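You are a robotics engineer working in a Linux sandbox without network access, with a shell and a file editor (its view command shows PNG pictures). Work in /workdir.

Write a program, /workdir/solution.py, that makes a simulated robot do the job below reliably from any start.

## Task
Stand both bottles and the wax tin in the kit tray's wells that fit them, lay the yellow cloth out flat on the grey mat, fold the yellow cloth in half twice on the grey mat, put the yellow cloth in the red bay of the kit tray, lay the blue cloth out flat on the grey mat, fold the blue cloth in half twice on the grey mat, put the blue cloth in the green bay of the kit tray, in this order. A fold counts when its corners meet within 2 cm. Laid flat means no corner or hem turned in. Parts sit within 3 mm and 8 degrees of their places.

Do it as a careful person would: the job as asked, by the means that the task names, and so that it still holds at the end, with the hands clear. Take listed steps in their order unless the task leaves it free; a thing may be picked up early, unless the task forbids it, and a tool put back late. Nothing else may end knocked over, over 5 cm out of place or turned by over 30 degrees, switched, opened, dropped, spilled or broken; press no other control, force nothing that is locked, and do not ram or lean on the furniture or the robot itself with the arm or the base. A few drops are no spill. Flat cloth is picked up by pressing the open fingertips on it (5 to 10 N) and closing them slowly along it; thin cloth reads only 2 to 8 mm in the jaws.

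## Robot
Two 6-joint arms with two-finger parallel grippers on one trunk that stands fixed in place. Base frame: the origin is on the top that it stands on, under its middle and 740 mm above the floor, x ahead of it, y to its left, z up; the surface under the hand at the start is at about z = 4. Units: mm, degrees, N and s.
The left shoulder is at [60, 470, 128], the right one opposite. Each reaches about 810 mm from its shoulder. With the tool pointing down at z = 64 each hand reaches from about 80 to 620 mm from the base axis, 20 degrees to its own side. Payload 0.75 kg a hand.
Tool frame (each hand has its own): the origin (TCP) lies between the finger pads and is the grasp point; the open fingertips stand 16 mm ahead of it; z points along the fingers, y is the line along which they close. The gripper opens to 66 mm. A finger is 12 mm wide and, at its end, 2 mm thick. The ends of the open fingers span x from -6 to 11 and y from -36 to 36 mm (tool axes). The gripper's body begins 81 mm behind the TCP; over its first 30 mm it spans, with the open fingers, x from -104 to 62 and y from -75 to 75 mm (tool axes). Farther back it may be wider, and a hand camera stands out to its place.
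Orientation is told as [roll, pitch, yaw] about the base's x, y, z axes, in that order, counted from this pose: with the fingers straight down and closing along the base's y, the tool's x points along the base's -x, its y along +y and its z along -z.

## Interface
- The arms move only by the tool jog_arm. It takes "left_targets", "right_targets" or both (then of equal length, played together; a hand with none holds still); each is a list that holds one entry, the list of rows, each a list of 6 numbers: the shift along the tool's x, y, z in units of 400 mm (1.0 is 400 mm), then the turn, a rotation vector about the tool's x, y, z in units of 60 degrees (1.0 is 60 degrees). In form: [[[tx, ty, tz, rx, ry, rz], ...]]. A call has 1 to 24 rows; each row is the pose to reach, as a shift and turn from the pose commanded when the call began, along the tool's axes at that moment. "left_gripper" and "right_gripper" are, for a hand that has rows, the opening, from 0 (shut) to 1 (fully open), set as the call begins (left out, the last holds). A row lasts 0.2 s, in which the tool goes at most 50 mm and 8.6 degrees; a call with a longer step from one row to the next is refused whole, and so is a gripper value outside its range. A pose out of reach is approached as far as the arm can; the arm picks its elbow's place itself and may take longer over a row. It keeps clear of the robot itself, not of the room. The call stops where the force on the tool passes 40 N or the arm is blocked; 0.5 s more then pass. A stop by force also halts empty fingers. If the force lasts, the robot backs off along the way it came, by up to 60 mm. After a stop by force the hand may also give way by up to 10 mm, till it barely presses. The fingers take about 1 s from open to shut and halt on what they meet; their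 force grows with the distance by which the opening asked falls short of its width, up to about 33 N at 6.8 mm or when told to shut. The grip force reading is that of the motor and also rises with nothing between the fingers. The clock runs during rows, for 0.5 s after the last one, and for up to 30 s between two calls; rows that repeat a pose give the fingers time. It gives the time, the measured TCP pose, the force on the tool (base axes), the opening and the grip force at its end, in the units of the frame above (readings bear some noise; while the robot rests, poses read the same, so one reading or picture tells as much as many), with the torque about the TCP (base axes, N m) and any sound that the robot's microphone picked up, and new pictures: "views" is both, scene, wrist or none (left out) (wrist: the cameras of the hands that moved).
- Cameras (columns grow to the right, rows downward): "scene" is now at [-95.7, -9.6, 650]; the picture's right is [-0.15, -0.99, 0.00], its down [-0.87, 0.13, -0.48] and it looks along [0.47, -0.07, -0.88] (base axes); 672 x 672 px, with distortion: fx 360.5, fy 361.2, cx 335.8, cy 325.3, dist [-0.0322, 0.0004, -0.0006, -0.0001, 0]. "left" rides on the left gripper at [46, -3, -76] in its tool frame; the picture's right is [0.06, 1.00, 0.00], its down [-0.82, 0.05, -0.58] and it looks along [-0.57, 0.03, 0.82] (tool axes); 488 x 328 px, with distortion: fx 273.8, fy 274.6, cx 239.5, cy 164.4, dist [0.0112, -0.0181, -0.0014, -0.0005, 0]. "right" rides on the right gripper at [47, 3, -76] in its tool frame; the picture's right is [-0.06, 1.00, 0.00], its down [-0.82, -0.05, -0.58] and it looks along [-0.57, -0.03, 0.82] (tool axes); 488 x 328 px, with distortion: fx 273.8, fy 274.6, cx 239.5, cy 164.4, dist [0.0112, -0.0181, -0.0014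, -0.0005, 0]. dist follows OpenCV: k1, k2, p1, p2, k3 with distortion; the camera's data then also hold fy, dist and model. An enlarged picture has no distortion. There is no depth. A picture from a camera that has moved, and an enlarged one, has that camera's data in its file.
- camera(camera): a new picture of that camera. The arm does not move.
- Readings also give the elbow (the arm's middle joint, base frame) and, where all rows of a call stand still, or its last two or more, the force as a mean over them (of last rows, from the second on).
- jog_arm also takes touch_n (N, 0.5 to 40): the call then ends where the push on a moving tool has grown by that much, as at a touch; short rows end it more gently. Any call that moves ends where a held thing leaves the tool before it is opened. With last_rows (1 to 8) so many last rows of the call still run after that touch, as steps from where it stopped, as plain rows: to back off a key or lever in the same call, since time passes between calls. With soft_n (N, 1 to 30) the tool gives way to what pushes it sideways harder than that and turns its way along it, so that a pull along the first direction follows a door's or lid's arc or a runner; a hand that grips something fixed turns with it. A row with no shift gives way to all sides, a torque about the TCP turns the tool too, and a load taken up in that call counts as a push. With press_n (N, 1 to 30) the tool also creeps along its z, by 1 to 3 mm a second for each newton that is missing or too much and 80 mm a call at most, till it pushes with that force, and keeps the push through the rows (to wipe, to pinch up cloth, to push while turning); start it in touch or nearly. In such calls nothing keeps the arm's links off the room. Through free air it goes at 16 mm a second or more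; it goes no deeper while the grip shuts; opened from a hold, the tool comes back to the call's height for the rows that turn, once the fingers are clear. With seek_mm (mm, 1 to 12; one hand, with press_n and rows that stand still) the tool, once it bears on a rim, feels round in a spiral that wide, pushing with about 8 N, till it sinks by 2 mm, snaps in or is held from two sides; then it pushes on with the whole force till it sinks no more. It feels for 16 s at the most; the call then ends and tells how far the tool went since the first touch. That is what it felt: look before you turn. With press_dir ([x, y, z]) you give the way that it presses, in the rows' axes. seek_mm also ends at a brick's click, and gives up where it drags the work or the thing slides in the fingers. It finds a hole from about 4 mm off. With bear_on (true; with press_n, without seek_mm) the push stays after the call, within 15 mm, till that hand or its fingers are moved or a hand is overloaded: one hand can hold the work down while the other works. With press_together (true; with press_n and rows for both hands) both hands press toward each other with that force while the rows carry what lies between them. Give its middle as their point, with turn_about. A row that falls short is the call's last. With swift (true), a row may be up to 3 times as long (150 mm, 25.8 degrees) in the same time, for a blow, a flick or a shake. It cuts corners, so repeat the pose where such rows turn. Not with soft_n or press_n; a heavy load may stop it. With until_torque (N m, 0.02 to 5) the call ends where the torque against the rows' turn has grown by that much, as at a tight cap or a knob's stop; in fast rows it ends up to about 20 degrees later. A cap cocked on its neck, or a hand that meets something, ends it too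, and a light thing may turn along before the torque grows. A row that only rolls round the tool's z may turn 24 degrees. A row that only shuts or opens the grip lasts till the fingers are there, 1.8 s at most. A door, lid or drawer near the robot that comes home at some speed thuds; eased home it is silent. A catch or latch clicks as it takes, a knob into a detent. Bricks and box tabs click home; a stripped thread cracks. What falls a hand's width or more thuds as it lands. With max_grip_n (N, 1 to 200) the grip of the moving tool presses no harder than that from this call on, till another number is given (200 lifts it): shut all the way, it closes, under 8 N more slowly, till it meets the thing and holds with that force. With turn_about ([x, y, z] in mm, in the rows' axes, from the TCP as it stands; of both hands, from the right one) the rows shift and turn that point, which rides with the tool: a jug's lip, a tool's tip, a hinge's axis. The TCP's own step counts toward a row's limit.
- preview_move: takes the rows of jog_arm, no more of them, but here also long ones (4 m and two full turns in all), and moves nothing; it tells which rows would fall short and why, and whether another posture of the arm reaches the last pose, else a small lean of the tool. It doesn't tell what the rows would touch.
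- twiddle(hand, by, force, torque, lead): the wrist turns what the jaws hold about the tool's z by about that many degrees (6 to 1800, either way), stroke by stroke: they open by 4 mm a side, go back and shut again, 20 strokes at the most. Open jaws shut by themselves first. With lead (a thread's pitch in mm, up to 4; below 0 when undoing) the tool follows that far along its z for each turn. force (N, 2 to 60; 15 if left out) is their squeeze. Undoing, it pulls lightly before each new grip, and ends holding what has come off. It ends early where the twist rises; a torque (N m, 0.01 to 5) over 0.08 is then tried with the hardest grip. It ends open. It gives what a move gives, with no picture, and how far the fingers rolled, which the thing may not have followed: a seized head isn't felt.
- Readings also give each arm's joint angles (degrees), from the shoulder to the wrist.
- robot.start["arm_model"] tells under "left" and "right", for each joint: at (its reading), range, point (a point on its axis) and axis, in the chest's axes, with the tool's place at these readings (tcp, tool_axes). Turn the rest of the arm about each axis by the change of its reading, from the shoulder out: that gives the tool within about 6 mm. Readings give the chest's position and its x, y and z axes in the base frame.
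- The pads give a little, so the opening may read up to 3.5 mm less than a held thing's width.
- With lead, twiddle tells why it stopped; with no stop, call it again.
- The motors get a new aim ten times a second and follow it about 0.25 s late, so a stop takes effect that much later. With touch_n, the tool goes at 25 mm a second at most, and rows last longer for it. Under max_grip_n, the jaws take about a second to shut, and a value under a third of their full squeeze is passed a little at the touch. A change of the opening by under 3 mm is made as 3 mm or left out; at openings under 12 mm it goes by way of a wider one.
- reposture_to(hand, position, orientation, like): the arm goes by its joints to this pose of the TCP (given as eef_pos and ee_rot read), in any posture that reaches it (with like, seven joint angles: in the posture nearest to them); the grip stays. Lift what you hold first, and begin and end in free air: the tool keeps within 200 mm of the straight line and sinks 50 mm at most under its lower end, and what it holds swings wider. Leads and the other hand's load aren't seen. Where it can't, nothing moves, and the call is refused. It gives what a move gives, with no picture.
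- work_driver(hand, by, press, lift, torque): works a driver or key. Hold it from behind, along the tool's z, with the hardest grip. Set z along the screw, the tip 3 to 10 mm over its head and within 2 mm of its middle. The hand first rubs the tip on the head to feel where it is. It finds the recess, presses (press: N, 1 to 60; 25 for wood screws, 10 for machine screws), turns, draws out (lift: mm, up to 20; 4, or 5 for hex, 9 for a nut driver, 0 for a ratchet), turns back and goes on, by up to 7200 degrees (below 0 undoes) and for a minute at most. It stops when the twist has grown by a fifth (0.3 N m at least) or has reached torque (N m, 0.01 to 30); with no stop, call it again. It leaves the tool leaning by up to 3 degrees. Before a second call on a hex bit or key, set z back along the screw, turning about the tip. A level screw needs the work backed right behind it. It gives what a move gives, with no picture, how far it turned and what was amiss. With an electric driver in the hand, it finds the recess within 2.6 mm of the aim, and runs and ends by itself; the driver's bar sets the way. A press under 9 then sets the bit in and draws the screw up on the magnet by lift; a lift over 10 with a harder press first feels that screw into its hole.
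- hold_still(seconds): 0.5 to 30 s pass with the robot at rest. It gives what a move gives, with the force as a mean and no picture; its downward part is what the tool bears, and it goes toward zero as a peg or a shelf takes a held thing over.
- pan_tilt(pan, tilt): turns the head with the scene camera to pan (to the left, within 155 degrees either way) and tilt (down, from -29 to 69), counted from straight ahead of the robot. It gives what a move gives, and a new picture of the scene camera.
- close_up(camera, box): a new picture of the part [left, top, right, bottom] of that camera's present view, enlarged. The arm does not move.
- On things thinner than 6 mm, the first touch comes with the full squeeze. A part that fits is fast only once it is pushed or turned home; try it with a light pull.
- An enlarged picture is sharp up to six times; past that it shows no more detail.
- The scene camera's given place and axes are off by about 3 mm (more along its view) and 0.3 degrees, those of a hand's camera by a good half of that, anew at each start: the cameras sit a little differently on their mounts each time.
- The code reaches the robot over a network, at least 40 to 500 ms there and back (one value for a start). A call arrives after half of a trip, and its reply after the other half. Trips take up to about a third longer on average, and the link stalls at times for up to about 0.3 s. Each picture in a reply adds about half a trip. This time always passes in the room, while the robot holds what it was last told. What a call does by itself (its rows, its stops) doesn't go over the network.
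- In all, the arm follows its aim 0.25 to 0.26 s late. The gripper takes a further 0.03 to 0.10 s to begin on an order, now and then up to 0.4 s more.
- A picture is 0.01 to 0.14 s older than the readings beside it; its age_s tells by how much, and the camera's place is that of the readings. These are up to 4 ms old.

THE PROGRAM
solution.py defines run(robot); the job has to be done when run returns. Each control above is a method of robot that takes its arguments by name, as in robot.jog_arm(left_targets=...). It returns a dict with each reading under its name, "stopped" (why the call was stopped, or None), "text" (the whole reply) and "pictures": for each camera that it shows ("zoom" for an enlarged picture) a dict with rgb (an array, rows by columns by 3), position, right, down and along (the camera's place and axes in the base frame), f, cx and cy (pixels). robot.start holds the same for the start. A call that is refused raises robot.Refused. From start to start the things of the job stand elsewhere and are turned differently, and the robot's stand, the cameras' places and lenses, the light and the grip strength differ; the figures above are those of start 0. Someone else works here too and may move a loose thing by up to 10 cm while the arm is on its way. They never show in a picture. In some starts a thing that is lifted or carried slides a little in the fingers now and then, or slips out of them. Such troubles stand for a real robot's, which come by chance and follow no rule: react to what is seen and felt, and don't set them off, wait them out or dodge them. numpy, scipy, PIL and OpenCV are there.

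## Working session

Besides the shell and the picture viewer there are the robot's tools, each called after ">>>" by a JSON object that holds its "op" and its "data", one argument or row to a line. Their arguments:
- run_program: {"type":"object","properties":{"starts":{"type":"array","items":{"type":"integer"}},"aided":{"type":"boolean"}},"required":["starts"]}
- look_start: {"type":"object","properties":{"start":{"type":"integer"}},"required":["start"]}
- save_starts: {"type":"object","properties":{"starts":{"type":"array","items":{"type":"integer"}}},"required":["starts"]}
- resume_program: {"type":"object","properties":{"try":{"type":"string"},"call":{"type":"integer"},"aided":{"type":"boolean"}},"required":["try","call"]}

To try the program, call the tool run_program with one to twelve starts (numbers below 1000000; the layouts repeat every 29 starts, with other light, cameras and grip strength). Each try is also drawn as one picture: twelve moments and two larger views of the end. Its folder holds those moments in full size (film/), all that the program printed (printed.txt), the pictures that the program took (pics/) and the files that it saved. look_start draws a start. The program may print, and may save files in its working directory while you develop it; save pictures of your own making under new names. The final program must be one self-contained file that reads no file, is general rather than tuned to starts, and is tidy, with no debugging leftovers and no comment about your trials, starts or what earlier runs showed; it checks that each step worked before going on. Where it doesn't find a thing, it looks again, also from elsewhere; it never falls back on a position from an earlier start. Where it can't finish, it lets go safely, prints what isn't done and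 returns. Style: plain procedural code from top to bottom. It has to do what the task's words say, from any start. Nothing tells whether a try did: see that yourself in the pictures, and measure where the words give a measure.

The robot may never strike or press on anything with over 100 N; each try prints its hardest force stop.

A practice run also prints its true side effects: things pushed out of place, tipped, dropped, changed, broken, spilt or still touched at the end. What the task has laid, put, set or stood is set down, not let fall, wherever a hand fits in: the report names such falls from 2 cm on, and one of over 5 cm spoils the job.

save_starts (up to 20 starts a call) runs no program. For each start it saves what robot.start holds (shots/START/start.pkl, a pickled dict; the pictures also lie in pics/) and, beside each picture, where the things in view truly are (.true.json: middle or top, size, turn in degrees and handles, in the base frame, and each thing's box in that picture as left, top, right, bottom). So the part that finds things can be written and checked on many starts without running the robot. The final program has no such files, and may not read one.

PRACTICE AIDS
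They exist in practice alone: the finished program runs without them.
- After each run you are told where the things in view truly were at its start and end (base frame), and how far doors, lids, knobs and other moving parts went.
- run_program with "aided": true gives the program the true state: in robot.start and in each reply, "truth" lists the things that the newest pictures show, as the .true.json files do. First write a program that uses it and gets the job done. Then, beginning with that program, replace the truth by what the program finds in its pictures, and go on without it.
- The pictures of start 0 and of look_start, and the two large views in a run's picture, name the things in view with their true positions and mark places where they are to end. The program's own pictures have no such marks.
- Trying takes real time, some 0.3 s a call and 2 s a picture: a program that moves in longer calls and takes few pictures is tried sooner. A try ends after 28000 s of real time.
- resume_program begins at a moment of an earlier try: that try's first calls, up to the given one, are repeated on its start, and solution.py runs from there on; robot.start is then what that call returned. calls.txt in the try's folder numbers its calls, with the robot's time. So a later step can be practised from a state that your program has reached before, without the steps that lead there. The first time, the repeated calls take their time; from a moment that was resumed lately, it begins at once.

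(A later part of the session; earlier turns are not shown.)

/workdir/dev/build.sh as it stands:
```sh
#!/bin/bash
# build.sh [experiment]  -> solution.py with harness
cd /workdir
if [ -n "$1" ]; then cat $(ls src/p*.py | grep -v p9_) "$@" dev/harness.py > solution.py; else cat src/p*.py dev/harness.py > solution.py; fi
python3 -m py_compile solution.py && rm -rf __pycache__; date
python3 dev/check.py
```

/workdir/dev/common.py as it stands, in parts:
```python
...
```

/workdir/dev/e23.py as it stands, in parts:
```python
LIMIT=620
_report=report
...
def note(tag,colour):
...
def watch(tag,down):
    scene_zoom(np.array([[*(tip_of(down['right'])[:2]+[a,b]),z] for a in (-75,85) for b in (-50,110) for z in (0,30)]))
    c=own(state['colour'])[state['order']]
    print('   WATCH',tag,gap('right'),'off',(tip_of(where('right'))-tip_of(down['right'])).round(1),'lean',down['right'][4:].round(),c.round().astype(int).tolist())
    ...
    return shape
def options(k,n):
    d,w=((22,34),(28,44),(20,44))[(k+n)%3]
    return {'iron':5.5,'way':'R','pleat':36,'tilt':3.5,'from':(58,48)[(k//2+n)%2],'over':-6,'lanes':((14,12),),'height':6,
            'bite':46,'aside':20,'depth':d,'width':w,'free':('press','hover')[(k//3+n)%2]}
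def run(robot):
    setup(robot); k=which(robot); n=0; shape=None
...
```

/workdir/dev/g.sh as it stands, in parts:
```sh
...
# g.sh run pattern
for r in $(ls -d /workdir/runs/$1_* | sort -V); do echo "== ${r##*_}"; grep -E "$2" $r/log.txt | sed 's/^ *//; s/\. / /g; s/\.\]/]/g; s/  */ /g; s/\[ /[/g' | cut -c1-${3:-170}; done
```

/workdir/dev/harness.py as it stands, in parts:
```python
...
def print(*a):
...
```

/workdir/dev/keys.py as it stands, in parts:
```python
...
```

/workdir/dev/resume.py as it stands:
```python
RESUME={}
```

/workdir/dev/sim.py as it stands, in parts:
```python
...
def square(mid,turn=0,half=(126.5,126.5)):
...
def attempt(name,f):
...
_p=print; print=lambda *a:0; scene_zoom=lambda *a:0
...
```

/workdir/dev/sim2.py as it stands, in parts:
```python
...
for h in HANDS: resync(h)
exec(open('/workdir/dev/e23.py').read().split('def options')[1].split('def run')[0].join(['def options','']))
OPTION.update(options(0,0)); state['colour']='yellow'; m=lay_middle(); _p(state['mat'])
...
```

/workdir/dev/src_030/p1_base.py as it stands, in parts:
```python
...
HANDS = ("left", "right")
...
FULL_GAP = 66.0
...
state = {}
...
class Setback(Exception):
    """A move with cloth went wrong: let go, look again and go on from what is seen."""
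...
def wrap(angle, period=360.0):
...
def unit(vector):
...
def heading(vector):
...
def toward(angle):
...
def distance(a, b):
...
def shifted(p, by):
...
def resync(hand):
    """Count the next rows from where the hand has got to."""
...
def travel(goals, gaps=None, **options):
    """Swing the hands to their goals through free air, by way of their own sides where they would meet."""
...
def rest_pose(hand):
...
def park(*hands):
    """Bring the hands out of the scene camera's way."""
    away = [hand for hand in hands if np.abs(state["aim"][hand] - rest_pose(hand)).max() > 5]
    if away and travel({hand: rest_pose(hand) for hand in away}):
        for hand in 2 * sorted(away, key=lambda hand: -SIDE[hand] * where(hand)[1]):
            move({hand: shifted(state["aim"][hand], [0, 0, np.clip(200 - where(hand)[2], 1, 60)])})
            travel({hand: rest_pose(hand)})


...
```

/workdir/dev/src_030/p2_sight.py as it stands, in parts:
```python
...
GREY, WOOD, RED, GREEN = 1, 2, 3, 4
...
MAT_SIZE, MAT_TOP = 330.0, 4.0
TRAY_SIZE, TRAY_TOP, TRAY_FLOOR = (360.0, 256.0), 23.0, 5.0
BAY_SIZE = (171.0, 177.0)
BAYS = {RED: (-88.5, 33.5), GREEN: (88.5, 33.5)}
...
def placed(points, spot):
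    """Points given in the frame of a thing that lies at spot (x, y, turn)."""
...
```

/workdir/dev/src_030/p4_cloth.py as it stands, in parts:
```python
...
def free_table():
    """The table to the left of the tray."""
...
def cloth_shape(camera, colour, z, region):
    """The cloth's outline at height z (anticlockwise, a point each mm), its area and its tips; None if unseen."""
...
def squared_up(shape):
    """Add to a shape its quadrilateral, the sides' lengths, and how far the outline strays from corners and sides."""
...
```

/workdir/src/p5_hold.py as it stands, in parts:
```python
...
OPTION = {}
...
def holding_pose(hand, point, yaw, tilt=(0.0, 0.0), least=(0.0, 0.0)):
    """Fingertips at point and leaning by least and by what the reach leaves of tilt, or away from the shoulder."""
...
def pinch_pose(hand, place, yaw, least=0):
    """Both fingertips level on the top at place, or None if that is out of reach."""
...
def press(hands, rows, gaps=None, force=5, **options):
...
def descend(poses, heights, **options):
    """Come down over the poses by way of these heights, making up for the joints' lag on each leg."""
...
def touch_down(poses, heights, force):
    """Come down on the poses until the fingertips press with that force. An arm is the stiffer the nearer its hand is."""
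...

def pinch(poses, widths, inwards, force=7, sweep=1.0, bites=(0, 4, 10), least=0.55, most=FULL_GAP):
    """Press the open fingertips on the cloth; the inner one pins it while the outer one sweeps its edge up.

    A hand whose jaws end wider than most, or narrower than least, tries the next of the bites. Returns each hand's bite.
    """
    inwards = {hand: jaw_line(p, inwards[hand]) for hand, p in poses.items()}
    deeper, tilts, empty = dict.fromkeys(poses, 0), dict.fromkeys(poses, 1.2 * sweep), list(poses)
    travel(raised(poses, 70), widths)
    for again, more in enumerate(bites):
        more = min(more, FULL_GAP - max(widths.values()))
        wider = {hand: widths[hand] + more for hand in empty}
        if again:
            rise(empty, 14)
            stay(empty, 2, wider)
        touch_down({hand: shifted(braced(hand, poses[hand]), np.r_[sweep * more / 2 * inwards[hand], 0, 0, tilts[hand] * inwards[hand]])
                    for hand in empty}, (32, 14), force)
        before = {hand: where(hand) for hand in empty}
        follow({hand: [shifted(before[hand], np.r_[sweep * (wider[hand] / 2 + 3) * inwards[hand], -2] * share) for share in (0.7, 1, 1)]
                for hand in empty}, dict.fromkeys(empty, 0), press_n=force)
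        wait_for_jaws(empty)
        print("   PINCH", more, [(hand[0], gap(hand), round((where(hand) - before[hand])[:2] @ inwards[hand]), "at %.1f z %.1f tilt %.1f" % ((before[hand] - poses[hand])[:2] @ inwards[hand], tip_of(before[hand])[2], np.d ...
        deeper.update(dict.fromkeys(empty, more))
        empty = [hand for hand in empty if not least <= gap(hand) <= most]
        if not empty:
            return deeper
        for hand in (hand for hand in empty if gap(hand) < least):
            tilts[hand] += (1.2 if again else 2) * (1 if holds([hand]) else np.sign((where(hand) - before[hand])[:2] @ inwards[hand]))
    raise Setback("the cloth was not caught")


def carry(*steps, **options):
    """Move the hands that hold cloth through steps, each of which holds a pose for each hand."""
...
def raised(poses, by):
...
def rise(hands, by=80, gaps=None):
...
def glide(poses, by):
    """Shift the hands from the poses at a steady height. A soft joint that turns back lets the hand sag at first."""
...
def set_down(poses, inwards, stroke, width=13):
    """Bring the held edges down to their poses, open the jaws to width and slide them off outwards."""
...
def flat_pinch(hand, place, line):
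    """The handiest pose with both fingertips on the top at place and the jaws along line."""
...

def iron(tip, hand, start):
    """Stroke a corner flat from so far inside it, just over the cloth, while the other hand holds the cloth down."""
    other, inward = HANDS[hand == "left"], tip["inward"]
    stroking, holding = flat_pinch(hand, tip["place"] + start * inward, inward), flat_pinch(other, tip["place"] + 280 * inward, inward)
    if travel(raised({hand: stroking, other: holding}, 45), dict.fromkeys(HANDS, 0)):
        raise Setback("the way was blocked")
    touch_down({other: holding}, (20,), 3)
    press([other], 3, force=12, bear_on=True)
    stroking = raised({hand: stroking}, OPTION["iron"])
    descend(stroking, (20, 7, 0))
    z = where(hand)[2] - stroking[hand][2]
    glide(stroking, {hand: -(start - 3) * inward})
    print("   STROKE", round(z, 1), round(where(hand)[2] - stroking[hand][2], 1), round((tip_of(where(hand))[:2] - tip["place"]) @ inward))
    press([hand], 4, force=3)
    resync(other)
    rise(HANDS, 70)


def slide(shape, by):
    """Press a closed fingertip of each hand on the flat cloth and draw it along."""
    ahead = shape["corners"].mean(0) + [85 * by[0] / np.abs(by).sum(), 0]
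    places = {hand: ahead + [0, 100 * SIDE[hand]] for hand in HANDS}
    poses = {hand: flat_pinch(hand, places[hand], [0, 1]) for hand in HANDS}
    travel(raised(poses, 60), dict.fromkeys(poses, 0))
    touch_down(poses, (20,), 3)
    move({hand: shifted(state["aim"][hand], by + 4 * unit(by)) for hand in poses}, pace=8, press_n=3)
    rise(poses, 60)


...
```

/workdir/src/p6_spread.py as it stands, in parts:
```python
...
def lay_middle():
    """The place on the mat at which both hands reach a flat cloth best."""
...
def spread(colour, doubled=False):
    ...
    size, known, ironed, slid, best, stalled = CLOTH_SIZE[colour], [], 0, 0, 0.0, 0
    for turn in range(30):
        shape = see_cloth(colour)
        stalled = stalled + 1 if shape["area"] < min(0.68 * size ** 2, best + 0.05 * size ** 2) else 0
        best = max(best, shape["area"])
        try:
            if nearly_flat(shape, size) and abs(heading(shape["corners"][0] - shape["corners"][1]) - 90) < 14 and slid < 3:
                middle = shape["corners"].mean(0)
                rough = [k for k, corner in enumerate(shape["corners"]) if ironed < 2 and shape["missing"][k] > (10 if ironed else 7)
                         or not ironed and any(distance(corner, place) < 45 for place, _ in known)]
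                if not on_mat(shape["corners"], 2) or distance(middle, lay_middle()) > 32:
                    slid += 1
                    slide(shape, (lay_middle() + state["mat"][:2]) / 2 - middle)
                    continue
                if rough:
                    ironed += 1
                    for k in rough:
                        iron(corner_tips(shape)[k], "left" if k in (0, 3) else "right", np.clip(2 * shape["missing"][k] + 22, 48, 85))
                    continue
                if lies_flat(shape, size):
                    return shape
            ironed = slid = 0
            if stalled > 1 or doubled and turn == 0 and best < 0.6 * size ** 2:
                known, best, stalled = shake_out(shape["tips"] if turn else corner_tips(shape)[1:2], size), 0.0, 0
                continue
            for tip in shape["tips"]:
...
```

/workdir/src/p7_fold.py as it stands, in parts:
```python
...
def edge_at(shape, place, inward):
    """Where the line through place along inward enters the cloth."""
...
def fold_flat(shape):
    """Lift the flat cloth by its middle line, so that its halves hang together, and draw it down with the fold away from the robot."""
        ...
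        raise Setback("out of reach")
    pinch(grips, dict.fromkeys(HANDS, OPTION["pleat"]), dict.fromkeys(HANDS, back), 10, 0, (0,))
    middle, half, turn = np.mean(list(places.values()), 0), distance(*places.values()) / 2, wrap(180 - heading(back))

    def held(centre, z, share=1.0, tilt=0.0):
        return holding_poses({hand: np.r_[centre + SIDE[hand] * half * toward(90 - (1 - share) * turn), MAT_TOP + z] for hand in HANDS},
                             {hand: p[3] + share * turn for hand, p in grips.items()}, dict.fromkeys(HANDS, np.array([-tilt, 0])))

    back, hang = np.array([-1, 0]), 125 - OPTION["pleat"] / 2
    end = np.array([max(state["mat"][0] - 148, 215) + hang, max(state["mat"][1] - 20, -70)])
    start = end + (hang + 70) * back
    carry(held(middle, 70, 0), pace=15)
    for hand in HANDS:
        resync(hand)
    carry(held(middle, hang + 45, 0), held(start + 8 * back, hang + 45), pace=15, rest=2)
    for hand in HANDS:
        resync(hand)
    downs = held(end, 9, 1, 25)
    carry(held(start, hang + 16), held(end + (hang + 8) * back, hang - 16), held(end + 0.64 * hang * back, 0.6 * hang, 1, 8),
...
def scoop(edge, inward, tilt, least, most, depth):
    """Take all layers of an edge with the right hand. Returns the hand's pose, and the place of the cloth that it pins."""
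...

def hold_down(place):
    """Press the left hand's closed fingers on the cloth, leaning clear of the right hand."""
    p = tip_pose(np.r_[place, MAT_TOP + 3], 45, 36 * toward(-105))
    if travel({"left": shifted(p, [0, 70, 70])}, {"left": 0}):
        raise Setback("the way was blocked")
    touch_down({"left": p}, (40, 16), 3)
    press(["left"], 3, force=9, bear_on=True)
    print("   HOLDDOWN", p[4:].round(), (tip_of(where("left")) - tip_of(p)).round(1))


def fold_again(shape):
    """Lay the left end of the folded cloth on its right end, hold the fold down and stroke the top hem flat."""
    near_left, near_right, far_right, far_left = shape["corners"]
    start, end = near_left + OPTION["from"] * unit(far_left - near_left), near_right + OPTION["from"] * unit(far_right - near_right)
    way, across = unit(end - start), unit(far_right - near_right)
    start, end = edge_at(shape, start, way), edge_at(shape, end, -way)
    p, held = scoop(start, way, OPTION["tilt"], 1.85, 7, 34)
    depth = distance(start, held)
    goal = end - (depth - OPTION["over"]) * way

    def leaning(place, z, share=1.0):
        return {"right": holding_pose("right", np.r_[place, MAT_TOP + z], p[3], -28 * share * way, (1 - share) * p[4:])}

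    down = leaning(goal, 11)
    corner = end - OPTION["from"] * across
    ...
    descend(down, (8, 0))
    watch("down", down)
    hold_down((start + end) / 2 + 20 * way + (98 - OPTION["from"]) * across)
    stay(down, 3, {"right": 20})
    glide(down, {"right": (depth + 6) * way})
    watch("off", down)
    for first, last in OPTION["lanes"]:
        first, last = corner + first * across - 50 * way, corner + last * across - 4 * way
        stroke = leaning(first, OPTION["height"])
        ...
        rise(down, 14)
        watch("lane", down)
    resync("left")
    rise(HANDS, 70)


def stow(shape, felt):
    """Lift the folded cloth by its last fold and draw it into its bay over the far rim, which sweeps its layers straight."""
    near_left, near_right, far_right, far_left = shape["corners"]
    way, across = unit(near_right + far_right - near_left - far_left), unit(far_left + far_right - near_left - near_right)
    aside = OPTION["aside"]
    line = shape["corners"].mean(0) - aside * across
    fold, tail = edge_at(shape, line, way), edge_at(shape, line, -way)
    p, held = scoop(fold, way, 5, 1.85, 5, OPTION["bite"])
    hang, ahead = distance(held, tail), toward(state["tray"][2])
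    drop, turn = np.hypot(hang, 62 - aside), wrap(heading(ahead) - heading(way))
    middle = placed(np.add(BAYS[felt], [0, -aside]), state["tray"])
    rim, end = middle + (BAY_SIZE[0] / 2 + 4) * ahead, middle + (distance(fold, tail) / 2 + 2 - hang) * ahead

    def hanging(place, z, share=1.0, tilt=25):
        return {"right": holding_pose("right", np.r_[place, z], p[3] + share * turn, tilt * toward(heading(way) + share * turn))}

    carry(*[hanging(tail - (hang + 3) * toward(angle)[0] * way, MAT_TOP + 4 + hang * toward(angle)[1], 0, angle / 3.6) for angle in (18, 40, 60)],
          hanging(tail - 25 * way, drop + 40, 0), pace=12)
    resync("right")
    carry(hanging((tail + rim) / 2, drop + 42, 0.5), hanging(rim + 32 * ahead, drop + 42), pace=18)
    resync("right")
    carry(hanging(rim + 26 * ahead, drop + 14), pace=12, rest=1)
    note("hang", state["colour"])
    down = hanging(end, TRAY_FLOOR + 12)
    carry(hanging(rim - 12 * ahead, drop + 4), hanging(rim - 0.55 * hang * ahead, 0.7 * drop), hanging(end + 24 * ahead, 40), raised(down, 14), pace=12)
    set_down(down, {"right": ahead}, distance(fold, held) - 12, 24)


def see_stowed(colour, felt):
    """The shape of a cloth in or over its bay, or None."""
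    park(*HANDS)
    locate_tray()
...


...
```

View /workdir/view/a.png

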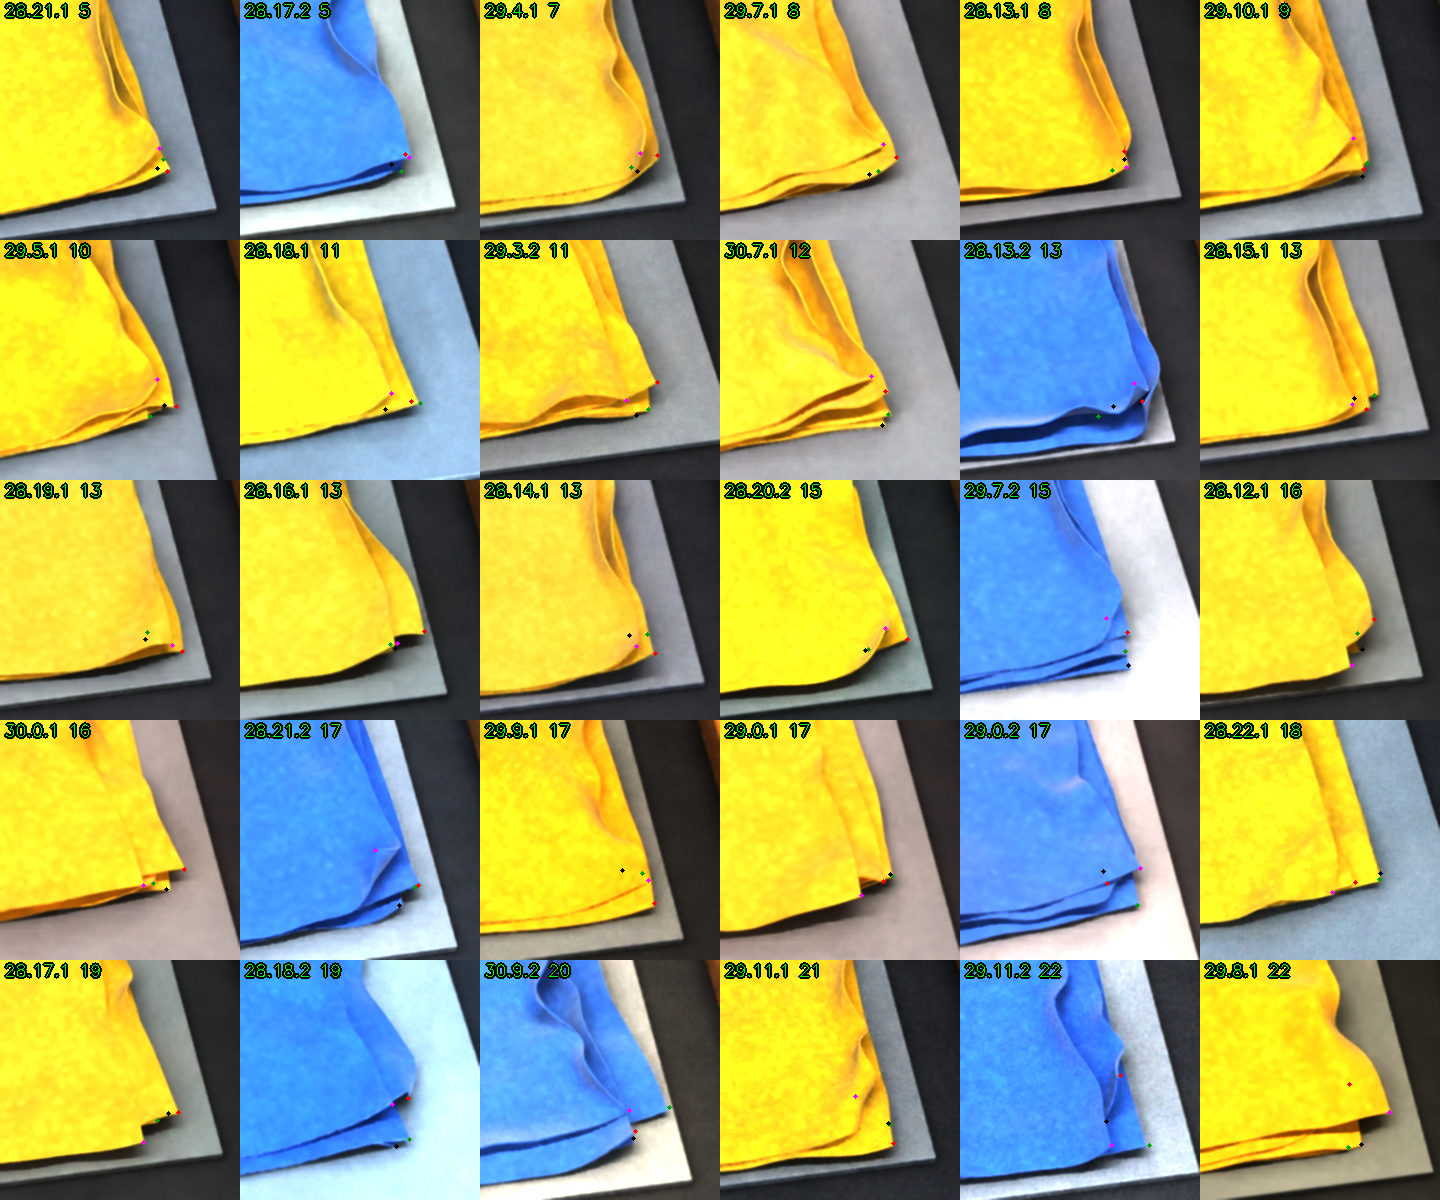

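```bash
cd /workdir; diff <(sed -n '/^def fold_flat/,/^def stow/p' dev/src_028/p7*.py) <(sed -n '/^def fold_flat/,/^def stow/p' src/p7*.py) | cut -c1-200; for s in 12 13 14 15 16 17 18 19 20 21 22 23; do grep -h -E 'CASE|OWN two' runs/028_start$s/log.txt | sed 's/iron=5.5 way=R pleat=36//; s/OWN two//' | cut -c1-150 | paste -sd' ' | sed 's/CASE/\n/g' | grep 't=' | grep '\[\[' | sed 's/\[\[.*\]\]//' ; done | tr -s ' '
```

```text
33c33
< def scoop(edge, inward, tilt, least=0.55, depth=34):
---
> def scoop(edge, inward, tilt, least, most, depth):
36c36
<     deeper = pinch({"right": shifted(p, np.r_[0, 0, 0, 0, (tilt - 1.2) * inward])}, {"right": depth + 8}, {"right": inward}, 10, 1, (0, 0, 4), least)["right"]
---
>     deeper = pinch({"right": shifted(p, np.r_[0, 0, 0, 0, (tilt - 1.2) * inward])}, {"right": depth + 8}, {"right": inward}, 10, 1, (0, 6, 12), least, most)["right"]
56c56
<     p, held = scoop(start, way, OPTION["tilt"], 1.85)
---
>     p, held = scoop(start, way, OPTION["tilt"], 1.85, 7, 34)
 12 yellow tilt=5 from=58 over=-2 lanes=((14,12),(46,8)) height=6 carry=25 lead=0 t=347 [16, 17] 
 12 blue tilt=3.5 from=46 over=-2 lanes=((46,8),(14,12)) height=6 carry=25 lead=0 t=737 [24, 24]
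 13 yellow tilt=5 from=46 over=-2 lanes=((14,12),(46,8)) height=6 carry=0 lead=0 t=388 [8, 13] 
 13 blue tilt=3.5 from=58 over=-2 lanes=((46,8),(14,12)) height=6 carry=0 lead=0 t=781 [14, 22]
 14 yellow tilt=5 from=58 over=-2 lanes=((46,8),(14,12)) height=9 carry=25 lead=0 t=470 [14, 19] 
 14 blue tilt=3.5 from=46 over=-2 lanes=((14,12),(46,8)) height=9 carry=25 lead=0 t=903 [54, 55]
 15 yellow tilt=5 from=46 over=-2 lanes=((46,8),(14,12)) height=9 carry=0 lead=0 t=261 [14, 18] 
 15 blue tilt=3.5 from=58 over=-2 lanes=((14,12),(46,8)) height=9 carry=0 lead=0 t=639 [164, 164] 
 16 yellow tilt=3.5 from=58 over=-2 lanes=((14,12),(46,8)) height=6 carry=0 lead=0 t=336 [14, 16] 
 16 blue tilt=5 from=46 over=-2 lanes=((46,8),(14,12)) height=6 carry=0 lead=0 t=760 [39, 39]
 17 yellow tilt=3.5 from=46 over=-2 lanes=((14,12),(46,8)) height=6 carry=25 lead=0 t=473 [19, 21] 
 17 blue tilt=5 from=58 over=-2 lanes=((46,8),(14,12)) height=6 carry=25 lead=0 t=864 [6, 13]
 18 yellow tilt=3.5 from=58 over=-2 lanes=((46,8),(14,12)) height=6 carry=0 lead=0 t=344 [11, 13] 
 18 blue tilt=5 from=46 over=-2 lanes=((14,12),(46,8)) height=6 carry=0 lead=0 t=739 [19, 19]
 19 yellow tilt=3.5 from=46 over=-2 lanes=((46,8),(14,12)) height=6 carry=25 lead=0 t=552 [14, 14] 
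 20 yellow tilt=5 from=58 over=-2 lanes=((14,12),(46,8)) height=9 carry=25 lead=0 t=521 [168, 168] 
 20 yellow tilt=3.5 from=46 over=-2 lanes=((46,8),(14,12)) height=9 carry=25 lead=0 t=887 [15, 21]
 21 yellow tilt=5 from=46 over=-2 lanes=((14,12),(46,8)) height=9 carry=0 lead=0 t=348 [5, 15] 
 21 blue tilt=3.5 from=58 over=-2 lanes=((46,8),(14,12)) height=9 carry=0 lead=0 t=691 [17, 22]
 22 yellow tilt=5 from=58 over=-2 lanes=((46,8),(14,12)) height=6 carry=25 lead=0 t=757 [18, 18]
 23 yellow tilt=5 from=46 over=-2 lanes=((46,8),(14,12)) height=6 carry=0 lead=0 t=629 [25, 25] 
```

```bash
cd /workdir; cat > dev/rf.py <<'E'
import sys; sys.path.insert(0,'/workdir/dev')
from tips import *
D=pickle.load(open('/tmp/gd.pkl','rb')); by={}
for o in D: by.setdefault(o['id'],{})[o['tag']]=o
rows=[]
for k,v in by.items():
    if 'two' not in v: continue
    sh={}
    for t,l in(('one',3),('two',5)):
        state.update(v[t]['st']); sh[t]=squared_up(cloth_shape(v[t]['cam'],state['colour'],4+l,free_table()))
    a,b=sh['one']['corners'],sh['two']['corners']; c=v['two']['c'][:,:2]; far=np.linalg.norm(c[:,None]-c,axis=2).max()
    if far>100: continue
    d=unit(b[3]-b[0]); r=a[0]-b[0]; refl=b[0]+2*(r@d)*d-r
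    o=a[1]; f=lambda p:'%3d,%3d'%tuple(np.round(p-o))
    rows.append((far,'%-8s %2d refl %s | NL %s FL %s | NR %s FR %s | quad %s miss %2d rag %2d farR %s'%(k,far,f(refl),f(c[0]),f(c[3]),f(c[1]),f(c[2]),f(b[1]),sh['two']['missing'][1],sh['two']['ragged'],'%3d,%3d'%tuple(b[2]-a[2])),refl-o,(c[0]+c[3])/2-o))
for r in sorted(rows,key=lambda r:r[0]): print(r[1])
X=np.array([r[2] for r in rows]);Y=np.array([r[3] for r in rows]); print(np.corrcoef(X[:,0],Y[:,0])[0,1],np.corrcoef(X[:,1],Y[:,1])[0,1],(X-Y).mean(0),(X-Y).std(0),Y.mean(0),Y.std(0))
E
python3 dev/rf.py
```

```text
28.21.1   5 refl  21, -5 | NL   4,  0 FL   8,  3 | NR   9,  0 FR   8,  2 | quad   1, -2 miss  4 rag  1 farR   0,  4
28.17.2   5 refl  21,-18 | NL   7, -5 FL   2, -4 | NR   3, -3 FR   6,  0 | quad  -3, -6 miss  6 rag  2 farR   1, -3
29.4.1    7 refl   2,-18 | NL   2, -4 FL   1,  3 | NR   5,  3 FR   4,  1 | quad  -7, -5 miss 10 rag  3 farR   2,-12
29.7.1    8 refl  30,-16 | NL   6, -4 FL  12, -1 | NR   6,  1 FR   6,  4 | quad   3, -6 miss  4 rag  1 farR   4,  2
28.13.1   8 refl  12,-14 | NL   5,  1 FL  -2,  2 | NR   3,  5 FR   6,  0 | quad  -4, -3 miss  6 rag  2 farR   2, -2
29.10.1   9 refl  17,  2 | NL   3,  6 FL  12,  8 | NR   5,  4 FR   5,  5 | quad   1,  0 miss  6 rag  1 farR   0,  6
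29.5.1   10 refl  36,-15 | NL  10, -2 FL  15,  5 | NR   7,  8 FR  13,  1 | quad   6, -2 miss  4 rag  2 farR   4,  3
28.18.1  11 refl  -2,  5 | NL   4,  1 FL   6,  8 | NR   3, -2 FR   5,  9 | quad   1, -2 miss  3 rag  1 farR  -1,  0
29.3.2   11 refl   7,  0 | NL   8, -2 FL   5,  9 | NR   5,  0 FR   3,  5 | quad   4, -3 miss  3 rag  1 farR  -2,  0
30.7.1   12 refl   7, -3 | NL   7, -2 FL  14,  1 | NR   4, -4 FR   2, -2 | quad   1, -5 miss  2 rag  0 farR  -3,  3
28.13.2  13 refl  10,-25 | NL  -1, -6 FL   4, -4 | NR   3,  7 FR   6,  1 | quad -11,-16 miss 10 rag  3 farR   6,-10
28.15.1  13 refl  -4,  0 | NL  -5,  6 FL  -4, 11 | NR   4,  0 FR   5,  7 | quad  -7, -3 miss  8 rag  1 farR   0,  0
28.19.1  13 refl  26,-24 | NL   2,-10 FL   1, -5 | NR  10,  1 FR   8,  2 | quad  -4,-10 miss  4 rag  1 farR   4, -5
28.16.1  13 refl  19,-17 | NL  11,-12 FL   4,  0 | NR   7,  1 FR   7, -1 | quad   3,-16 miss  9 rag  4 farR  -3,  7
28.14.1  13 refl  -1,  2 | NL  -2,  2 FL  -1,  9 | NR   8,  2 FR  11,  7 | quad  -5,  2 miss  6 rag  2 farR  -1, -5
28.20.2  15 refl  20,-20 | NL   8,-11 FL   4,  0 | NR   7,  3 FR   7,  4 | quad  -6,-10 miss 12 rag  2 farR  -3, -5
29.7.2   15 refl  19,-12 | NL  14, -3 FL  18,  4 | NR   8, -1 FR   3, -1 | quad   0, -5 miss  4 rag  1 farR   2,  2
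28.12.1  16 refl  47,-26 | NL   7, -5 FL  -6,  5 | NR   7,  0 FR   5, -2 | quad  -9, -6 miss 12 rag  3 farR   0, -1
30.0.1   16 refl   5,  2 | NL   7, -4 FL   2, 12 | NR   3,  8 FR   4,  2 | quad   2, -2 miss  3 rag  1 farR   1,  2
28.21.2  17 refl  18, -9 | NL   8, -5 FL  18,  9 | NR  10, -5 FR   4,  2 | quad   1, -8 miss  9 rag  1 farR   9,  3
29.9.1   17 refl   9,-19 | NL  -2, -5 FL   7, -5 | NR  11, -4 FR  14,  2 | quad  -8, -6 miss  5 rag  1 farR   0,-10
29.0.1   17 refl   6,  2 | NL   5,  7 FL  -2, 17 | NR   7,  3 FR   9,  3 | quad  -1,  0 miss  9 rag  2 farR   3,  0
29.0.2   17 refl  21,-11 | NL  13, 10 FL  14, -1 | NR   3,  2 FR  19, 10 | quad   2, -3 miss  5 rag  1 farR   3,  2
28.22.1  18 refl   4,  1 | NL   4, 11 FL   3, 19 | NR   5,  2 FR   7,  1 | quad   0,  1 miss  4 rag  2 farR  -1,  0
28.17.1  19 refl  11, -1 | NL   4, -2 FL  -6, 13 | NR   2,  6 FR   8,  0 | quad  -6, -1 miss 11 rag  1 farR   0,  0
28.18.2  19 refl  26,-11 | NL  20, -7 FL  12,  3 | NR   3, -2 FR   3,  2 | quad   4,-12 miss 10 rag  2 farR  12,  7
30.9.2   20 refl  28,-12 | NL   5,  2 FL  16,  1 | NR  17,-14 FR   8,  1 | quad   0,-14 miss 15 rag  2 farR   6,  0
29.11.1  21 refl   7, -6 | NL  -2,  2 FL  18, 11 | NR   6,  1 FR   8,  1 | quad  -4,  0 miss  2 rag  0 farR  -1, -3
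29.11.2  22 refl   5, -8 | NL  23,  1 FL   2,  8 | NR   3, -6 FR  16,  6 | quad   0, -5 miss  3 rag  1 farR   1,  1
29.8.1   22 refl  24,-12 | NL  24,  8 FL  10, -3 | NR   2, 13 FR   3,  8 | quad  -1, -3 miss 11 rag  5 farR   1,  1
28.12.2  24 refl  16,-18 | NL   0, -4 FL  -3,  7 | NR   2,  4 FR  17, 13 | quad  -3, -5 miss  3 rag  1 farR   0,  0
29.6.1   24 refl  16,-25 | NL  13,  2 FL   3, -8 | NR   7,  3 FR  17, 12 | quad  -6,-10 miss 11 rag  2 farR   3,-10
28.23.1  24 refl  13,-12 | NL  -2,-14 FL   5, -5 | NR   4,  3 FR   9,  8 | quad  -9,-14 miss  4 rag 14 farR  -2,-19
30.10.1  25 refl -14,  2 | NL -18,  8 FL -15, 12 | NR   7,  1 FR   5,  5 | quad -24,  8 miss  5 rag 16 farR   0,-16
30.9.1   31 refl  13,-39 | NL   6,-24 FL   5,-20 | NR   7,  7 FR   8, -1 | quad  -4,-21 miss  7 rag  5 farR   1,-21
29.5.2   34 refl   6,-11 | NL  20,-23 FL   0, -3 | NR  -1,  4 FR   6, -1 | quad  -1,-32 miss 19 rag 10 farR   2, 13
28.16.2  39 refl  -5,-25 | NL -10,-27 FL   4, -1 | NR   5,  9 FR   6,  3 | quad -18,-40 miss 15 rag 10 farR   1, 25
30.11.1  54 refl -13,  8 | NL   7,-17 FL -18, 31 | NR   5,  3 FR   5,  1 | quad -12,-15 miss 18 rag 12 farR   0, -5
28.14.2  54 refl -17, -3 | NL   7, -9 FL  30, 40 | NR   3, 17 FR   3,  2 | quad  -1, -9 miss  8 rag  2 farR   0, -3
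0.39811770080634235 0.7793868636168292 [  6.58 -11.2 ] [12.33  6.56] [5.38 0.57] [6.99 7.62]
```

```bash
cd /workdir; cat dev/ed.py; cp -r src dev/src_031; python3 - <<'E'
import sys; sys.path.insert(0,'/workdir/dev')
def sub(f,a,b):
    s=open(f).read(); assert s.count(a)==1,(f,a,s.count(a)); open(f,'w').write(s.replace(a,b))
def between(f,a,b,new):
    s=open(f).read(); i=s.index(a); j=s.index(b,i); open(f,'w').write(s[:i]+new+s[j:])
p1,p5,p6,p7='src/p1_base.py','src/p5_hold.py','src/p6_spread.py','src/p7_fold.py'
sub(p1,'if away and travel({hand: rest_pose(hand) for hand in away}):','if away and travel({hand: rest_pose(hand) for hand in away}, dict.fromkeys(away, 44)):')
between(p5,'def iron(','def slide(','''def iron(tip, hand, start):
    """Stroke a corner flat from so far inside it and press its crease, while the other hand holds the cloth down."""
    other, inward = HANDS[hand == "left"], tip["inward"]
    stroking, holding = flat_pinch(hand, tip["place"] + start * inward, inward), flat_pinch(other, tip["place"] + 280 * inward, inward)
    if travel(raised({hand: stroking, other: holding}, 45), {hand: 16, other: 0}):
        raise Setback("the way was blocked")
    touch_down({other: holding}, (20,), 3)
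    press([other], 3, force=12, bear_on=True)
    stroking = raised({hand: stroking}, 5.5)
    descend(stroking, (20, 7, 0))
    glide(stroking, {hand: -(start - 13) * inward})
    press([hand], 4, force=8)
    resync(other)
    rise(HANDS, 70)


''')
sub(p5,'least=0.55, most=FULL_GAP):','least=0.55, most=FULL_GAP, dig=2):')
sub(p5,'* inwards[hand], -2] * share)','* inwards[hand], -dig] * share)')
sub(p6,'if ironed < 2 and shape["missing"][k] > (10 if ironed else 7)','if ironed < 3 and shape["missing"][k] > (7, 8, 10)[ironed]')
sub(p6,'+ 22, 48, 85))','+ 30, 55, 90))')
sub(p7,'''dict.fromkeys(HANDS, np.array([-tilt, 0])))''','''dict.fromkeys(HANDS, tilt * back))''')
sub(p7,'''    back, hang = np.array([-1, 0]), 125 - OPTION["pleat"] / 2
    end = np.array([max(state["mat"][0] - 148, 215) + hang, max(state["mat"][1] - 20, -70)])
''','''    back, hang = np.array([OPTION["hems"], 0]), 125 - OPTION["pleat"] / 2
    end = np.array([max(state["mat"][0] - 148, 215) + (hang if back[0] < 0 else 12), max(state["mat"][1] - 20, -70)])
''')
between(p7,'def scoop(','def hold_down(','''def scoop(edge, inward, tilt, depth, dig=2):
    """Take all layers of an edge with the right hand. Returns the hand's pose, and the place of the cloth that it pins."""
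    p = pinch_pose("right", edge + inward * (depth - 8) / 2, heading(inward) + 90)
    if p is None:
        raise Setback("out of reach")
    deeper = pinch({"right": shifted(p, np.r_[0, 0, 0, 0, (tilt - 1.2) * inward])}, {"right": depth + 8}, {"right": inward},
                   10, 1, (0, 6, 12), 1.85, 7, dig)["right"]
    return p, edge + (depth + deeper) * inward


''')
sub(p7,'''top hem flat."""
    near_left, near_right, far_right, far_left = shape["corners"]''','''top hem flat."""
    near_left, near_right, far_right, far_left = shape["corners"][::-OPTION["hems"]]''')
sub(p7,'scoop(start, way, OPTION["tilt"], 1.85, 7, 34)','scoop(start, way, OPTION["tilt"], 34)')
between(p7,'def stow(','def see_stowed(','''def stow(shape, felt):
    """Lift the folded cloth by all its hems, beside its corners, and draw it into its bay over the far rim."""
    near_left, near_right, far_right, far_left = shape["corners"][::-OPTION["hems"]]
    across, way = unit(near_right + far_right - near_left - far_left), unit(far_left + far_right - near_left - near_right)
    aside = OPTION["aside"]
    line = shape["corners"].mean(0) + aside * across
    fold, tail = edge_at(shape, line, way), edge_at(shape, line, -way)
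    p, held = scoop(fold, way, OPTION["rake"], OPTION["bite"], OPTION["dig"])
    hang, ahead = distance(held, tail), toward(state["tray"][2])
    drop, turn = np.hypot(hang, 62 + aside) - 12, wrap(heading(ahead) - heading(way) - 90) + 90
    middle = placed(np.add(BAYS[felt], [0, OPTION["hems"] * aside + 4]), state["tray"])
    rim, end = middle + (BAY_SIZE[0] / 2 + 4) * ahead, middle + (distance(fold, tail) / 2 - 6 - hang) * ahead

    def hanging(place, z, share=1.0, tilt=25):
        return {"right": holding_pose("right", np.r_[place, z], p[3] + share * turn, tilt * toward(heading(way) + share * turn))}

    carry(*[hanging(tail - (hang + 3) * toward(angle)[0] * way, MAT_TOP + 4 + hang * toward(angle)[1], 0, angle / 3.6) for angle in (18, 40, 60)],
          hanging(tail - 25 * way, drop + 50, 0), pace=12)
    resync("right")
    carry(*[hanging(tail + share * (rim + 32 * ahead - tail), drop + 52, share) for share in (0.25, 0.5, 0.75, 1)], pace=18)
    resync("right")
    carry(hanging(rim + 26 * ahead, drop + 14), pace=12, rest=1)
    note("hang", state["colour"])
    down = hanging(end, TRAY_FLOOR + 12)
    carry(hanging(rim - 12 * ahead, drop), hanging(rim - 0.55 * hang * ahead, 0.65 * drop), hanging(end + 24 * ahead, 40), raised(down, 14), pace=12)
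    descend(down, (0,))
    watch("in", down)
    set_down(down, {"right": ahead}, distance(fold, held) - 12, 24)


''')
sub(p7,'    watch("down", down)\n','')
sub(p7,'    watch("off", down)\n','')
sub(p7,'        watch("lane", down)\n','')
s=open('dev/e23.py').read()
s=s.replace('LIMIT=620','LIMIT=900')
i=s.index('def options'); j=s.index('def run')
s=s[:i]+'''def options(k,n):
    hems=(-1,1)[(k+n)%2]
    return {'hems':hems,'pleat':36,'tilt':3.5,'from':53,'over':-5,'lanes':((14,12),),'height':6,
            'bite':(36,46)[(k//4+n)%2],'aside':(18,32)[(k//2)%2],'rake':5,'dig':2 if hems>0 else 5}
'''+s[j:]
s=s.replace("for a in (-75,85) for b in (-50,110)","for a in (-60,120) for b in (-100,100)")
open('dev/e25.py','w').write(s)
E
cat dev/sim.py
```

```text
def sub(f,a,b):
    f='/workdir/'+f; s=open(f).read(); assert s.count(a)==1,(f,a,s.count(a)); open(f,'w').write(s.replace(a,b))
def between(f,a,b,new):
    f='/workdir/'+f; s=open(f).read(); i=s.index(a); j=s.index(b,i) if b else len(s); open(f,'w').write(s[:i]+new+s[j:])
# dry run of planning functions on a logged state
import sys; sys.path.insert(0,'/workdir/dev')
from load import *
exec(open('/workdir/solution.py').read().split('# ======== dev harness')[0])
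L=log(runs(20)[int(sys.argv[1])]); i=[i for i,d in enumerate(L) if 'do_cloth' in d['stack']][0]
state.update(pickle.loads(L[i-1]['state'])); state['reply']=[d for d in L[:i] if d['what']=='jog_arm'][-1]
import time
BOT=[((110,-89),19,116),((0,-89),14.5,91),((-110,-89),30,42)]
class R:
    rows=0
    def jog_arm(s,**kw):
        r=dict(state['reply'],stopped=None,text='')
        for h in HANDS:
            if h+'_targets' in kw:
                rows=np.array([[0]*6]+kw[h+'_targets'][0]); st=np.linalg.norm(np.diff(rows[:,:3],axis=0),axis=1).max()*400
                rot=Rotation.from_rotvec(rows[:,3:]*60,degrees=True); tu=np.degrees((rot[:-1].inv()*rot[1:]).magnitude()).max()
                assert st<50 and tu<8.6,(st,tu)
                p,a=state['command'][h]; r[h+'_eef_pos']=p+a@rows[-1,:3]*400; r[h+'_ee_rot']=Rotation.from_matrix(a@rot[-1].as_matrix()@FINGERS_DOWN).as_euler('xyz',degrees=True); r[h+'_finger_gap']=2.1; r[h+'_gripper_force']=30; r[h+'_joint angles']=np.insert(inverse(h,r[h+'_eef_pos'],a@rot[-1].as_matrix())[0],2,0)
                n=len(rows)-1
        old=state['reply']; state['reply']=r; P={h:where(h) for h in HANDS}; state['reply']=old; s.rows+=n
        s.worst=min(s.worst,clearance(P)); s.at=[f.name for f in __import__('traceback').extract_stack()][-5:-1] if s.worst==clearance(P) else getattr(s,'at',0); s.bad+=[(h,P[h].round(),joints_for(h,P[h])[0][3:].round(),round(joints_for(h,P[h])[1])) for h in HANDS if not reachable(h,P[h],0)]
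        pts=HAND_POINTS@axes_of(P['right']).T+P['right'][:3]
        for w,rad,top in BOT:
            q=placed(w,state['tray']); s.bot=min(s.bot,np.hypot(np.maximum(np.linalg.norm(pts[:,:2]-q,axis=1)-rad,0),np.maximum(pts[:,2]-top,0)).min())
        return r
state['robot']=R(); held_state=lambda:0
def square(mid,turn=0,half=(126.5,126.5)):
    c=placed(np.array([[-1,1],[-1,-1],[1,-1],[1,1]])*half,np.r_[mid,turn]); o=np.vstack([np.linspace(a,b,int(distance(a,b)),endpoint=False) for a,b in zip(c,np.roll(c,-1,0))])
    return squared_up({'outline':o,'middle':np.array(mid,float),'area':253.**2})
def attempt(name,f):
    r=state['robot']; r.worst=r.bot=999; r.bad=[]; r.rows=0; t=time.time()
    try: f()
    except Setback as e: _p('SETBACK',e)
    park(*HANDS); _p(name,'clear %.0f bottles %.0f'%(r.worst,r.bot),'rows',r.rows,'cpu %.1f'%(time.time()-t),r.bad[:2],r.at if r.worst<12 else '')
_p=print; print=lambda *a:0; scene_zoom=lambda *a:0
if __name__=='__main__':
  for h in HANDS: resync(h)
  _p([(read_joints(h).round(),state['reply'][h+'_joint angles']) for h in HANDS])
  m=lay_middle(); sh=square(m,5); T=corner_tips(sh); _p(state['mat'])
  watch=lambda t,d:t=='down' and _p('   down',d['right'].round()); note=lambda *a:0; state['colour']='yellow'
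  exec(open('/workdir/dev/e22.py').read().split('def options')[1].split('def run')[0].join(['def options','']))
  OPTION.update(options(0,0))
  attempt('fold1',lambda:fold_flat(square(m,5)))
  x=max(state['mat'][0]-148,215)+63; y=max(state['mat'][1]-20,-70)
  hd=hold_down
  def hold_down(*a): hd(*a); _p('   left',where('left').round())
  for k in (0,3,2):
    OPTION.update(options(k,0))
    attempt('fold2',lambda:fold_again(square([x,y],2,(63,126))))
    pk=square([x,y-63],2,(63,63))
    if k<3 or 1:
      for felt in (RED,GREEN): attempt('stow',lambda:pat(stow(pk,felt)))
```

```bash
cd /workdir; python3 - <<'E'
s=open('dev/sim.py').read(); i=s.index("if __name__")
s=s[:i]+'''if __name__=='__main__':
  for h in HANDS: resync(h)
  m=lay_middle(); _p(state['mat'])
  watch=lambda t,d:0; note=lambda *a:0; state['colour']='yellow'
  exec(open('/workdir/dev/e25.py').read().split('def options')[1].split('def run')[0].join(['def options','']))
  x=max(state['mat'][0]-148,215)+63; y=max(state['mat'][1]-20,-70)
  for k in (2,3):
    OPTION.update(options(k,0)); _p(OPTION['hems'])
    attempt('fold1',lambda:fold_flat(square(m,5)))
    attempt('fold2',lambda:fold_again(square([x,y],2,(63,126))))
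    pk=square([x,y-63],2,(63,63))
    for felt in (RED,GREEN): attempt('stow',lambda:stow(pk,felt))
'''
open('dev/sim.py','w').write(s)
E
dev/build.sh dev/keys.py dev/resume.py dev/common.py dev/log1.py dev/e25.py; for k in 0 1 2 3 5; do python3 dev/sim.py $k 2>&1 | cut -c1-170; done
```

```text
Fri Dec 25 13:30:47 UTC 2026
undefined: set()
[392.11 -10.87  -0.19]
-1
fold1 clear 58 bottles 140 rows 114 cpu 0.5 [] 
fold2 clear 29 bottles 116 rows 140 cpu 0.5 [] 
stow clear 364 bottles 48 rows 115 cpu 0.3 [] 
stow clear 364 bottles 14 rows 122 cpu 0.2 [] 
1
fold1 clear 89 bottles 147 rows 150 cpu 0.7 [('right', array([ 223., -143.,   28.,  -90.,   18.,   -0.]), array([-19.,  46., 171.]), 253), ('left', array([221.,  84., 107
fold2 clear 7 bottles 116 rows 138 cpu 0.4 [] ['fold_again', 'descend', 'move', 'follow']
stow clear 418 bottles 83 rows 135 cpu 0.4 [] 
stow clear 418 bottles 71 rows 135 cpu 0.3 [] 
[396.46  -6.75   0.1 ]
-1
fold1 clear 59 bottles 139 rows 114 cpu 0.4 [] 
fold2 clear 29 bottles 117 rows 137 cpu 0.4 [] 
stow clear 361 bottles 48 rows 114 cpu 0.2 [] 
stow clear 361 bottles 14 rows 122 cpu 0.3 [] 
1
fold1 clear 89 bottles 141 rows 149 cpu 0.8 [('right', array([ 253., -140.,   39.,  -90.,   27.,    3.]), array([ -36.,   46., -171.]), 258), ('left', array([246.,  86., 
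fold2 clear 7 bottles 116 rows 139 cpu 0.4 [] ['fold_again', 'descend', 'move', 'follow']
stow clear 414 bottles 83 rows 136 cpu 0.3 [] 
stow clear 414 bottles 71 rows 135 cpu 0.3 [] 
[395.48 -13.03  -0.06]
-1
fold1 clear 59 bottles 140 rows 114 cpu 0.4 [] 
fold2 clear 29 bottles 117 rows 140 cpu 0.4 [] 
stow clear 367 bottles 48 rows 115 cpu 0.2 [] 
stow clear 367 bottles 14 rows 122 cpu 0.2 [] 
1
fold1 clear 89 bottles 139 rows 151 cpu 0.6 [('left', array([252.,  81.,  39.,  87.,  28.,  -5.]), array([ -37.,   46., -173.]), 215), ('left', array([252.,  81.,  35.,  
fold2 clear 7 bottles 117 rows 139 cpu 0.4 [] ['fold_again', 'descend', 'move', 'follow']
stow clear 420 bottles 83 rows 135 cpu 0.2 [] 
stow clear 420 bottles 71 rows 136 cpu 0.3 [] 
[387.    -6.38   0.16]
-1
fold1 clear 57 bottles 145 rows 113 cpu 0.4 [] 
fold2 clear 29 bottles 124 rows 138 cpu 0.4 [] 
stow clear 359 bottles 48 rows 115 cpu 0.2 [] 
stow clear 359 bottles 14 rows 122 cpu 0.3 [] 
1
fold1 clear 89 bottles 146 rows 150 cpu 0.7 [('left', array([228.,  87.,  30.,  86.,  18.,   0.]), array([-25.,  52., 172.]), 190), ('left', array([218.,  88.,  28.,  86.
fold2 clear 7 bottles 123 rows 136 cpu 0.4 [] ['fold_again', 'descend', 'move', 'follow']
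stow clear 414 bottles 83 rows 136 cpu 0.3 [] 
stow clear 414 bottles 71 rows 136 cpu 0.3 [] 
[389.19 -10.23  -0.13]
-1
fold1 clear 57 bottles 140 rows 114 cpu 0.4 [] 
fold2 clear 29 bottles 116 rows 138 cpu 0.4 [] 
stow clear 363 bottles 48 rows 115 cpu 0.2 [] 
stow clear 363 bottles 14 rows 122 cpu 0.2 [] 
1
fold1 clear 89 bottles 138 rows 150 cpu 0.7 [('right', array([ 246., -144.,   39.,  -90.,   28.,    5.]), array([ -38.,   41., -172.]), 271), ('left', array([230.,  83., 
fold2 clear 7 bottles 116 rows 139 cpu 0.4 [] ['fold_again', 'descend', 'move', 'follow']
stow clear 417 bottles 83 rows 136 cpu 0.2 [] 
stow clear 417 bottles 71 rows 135 cpu 0.3 [] 
```

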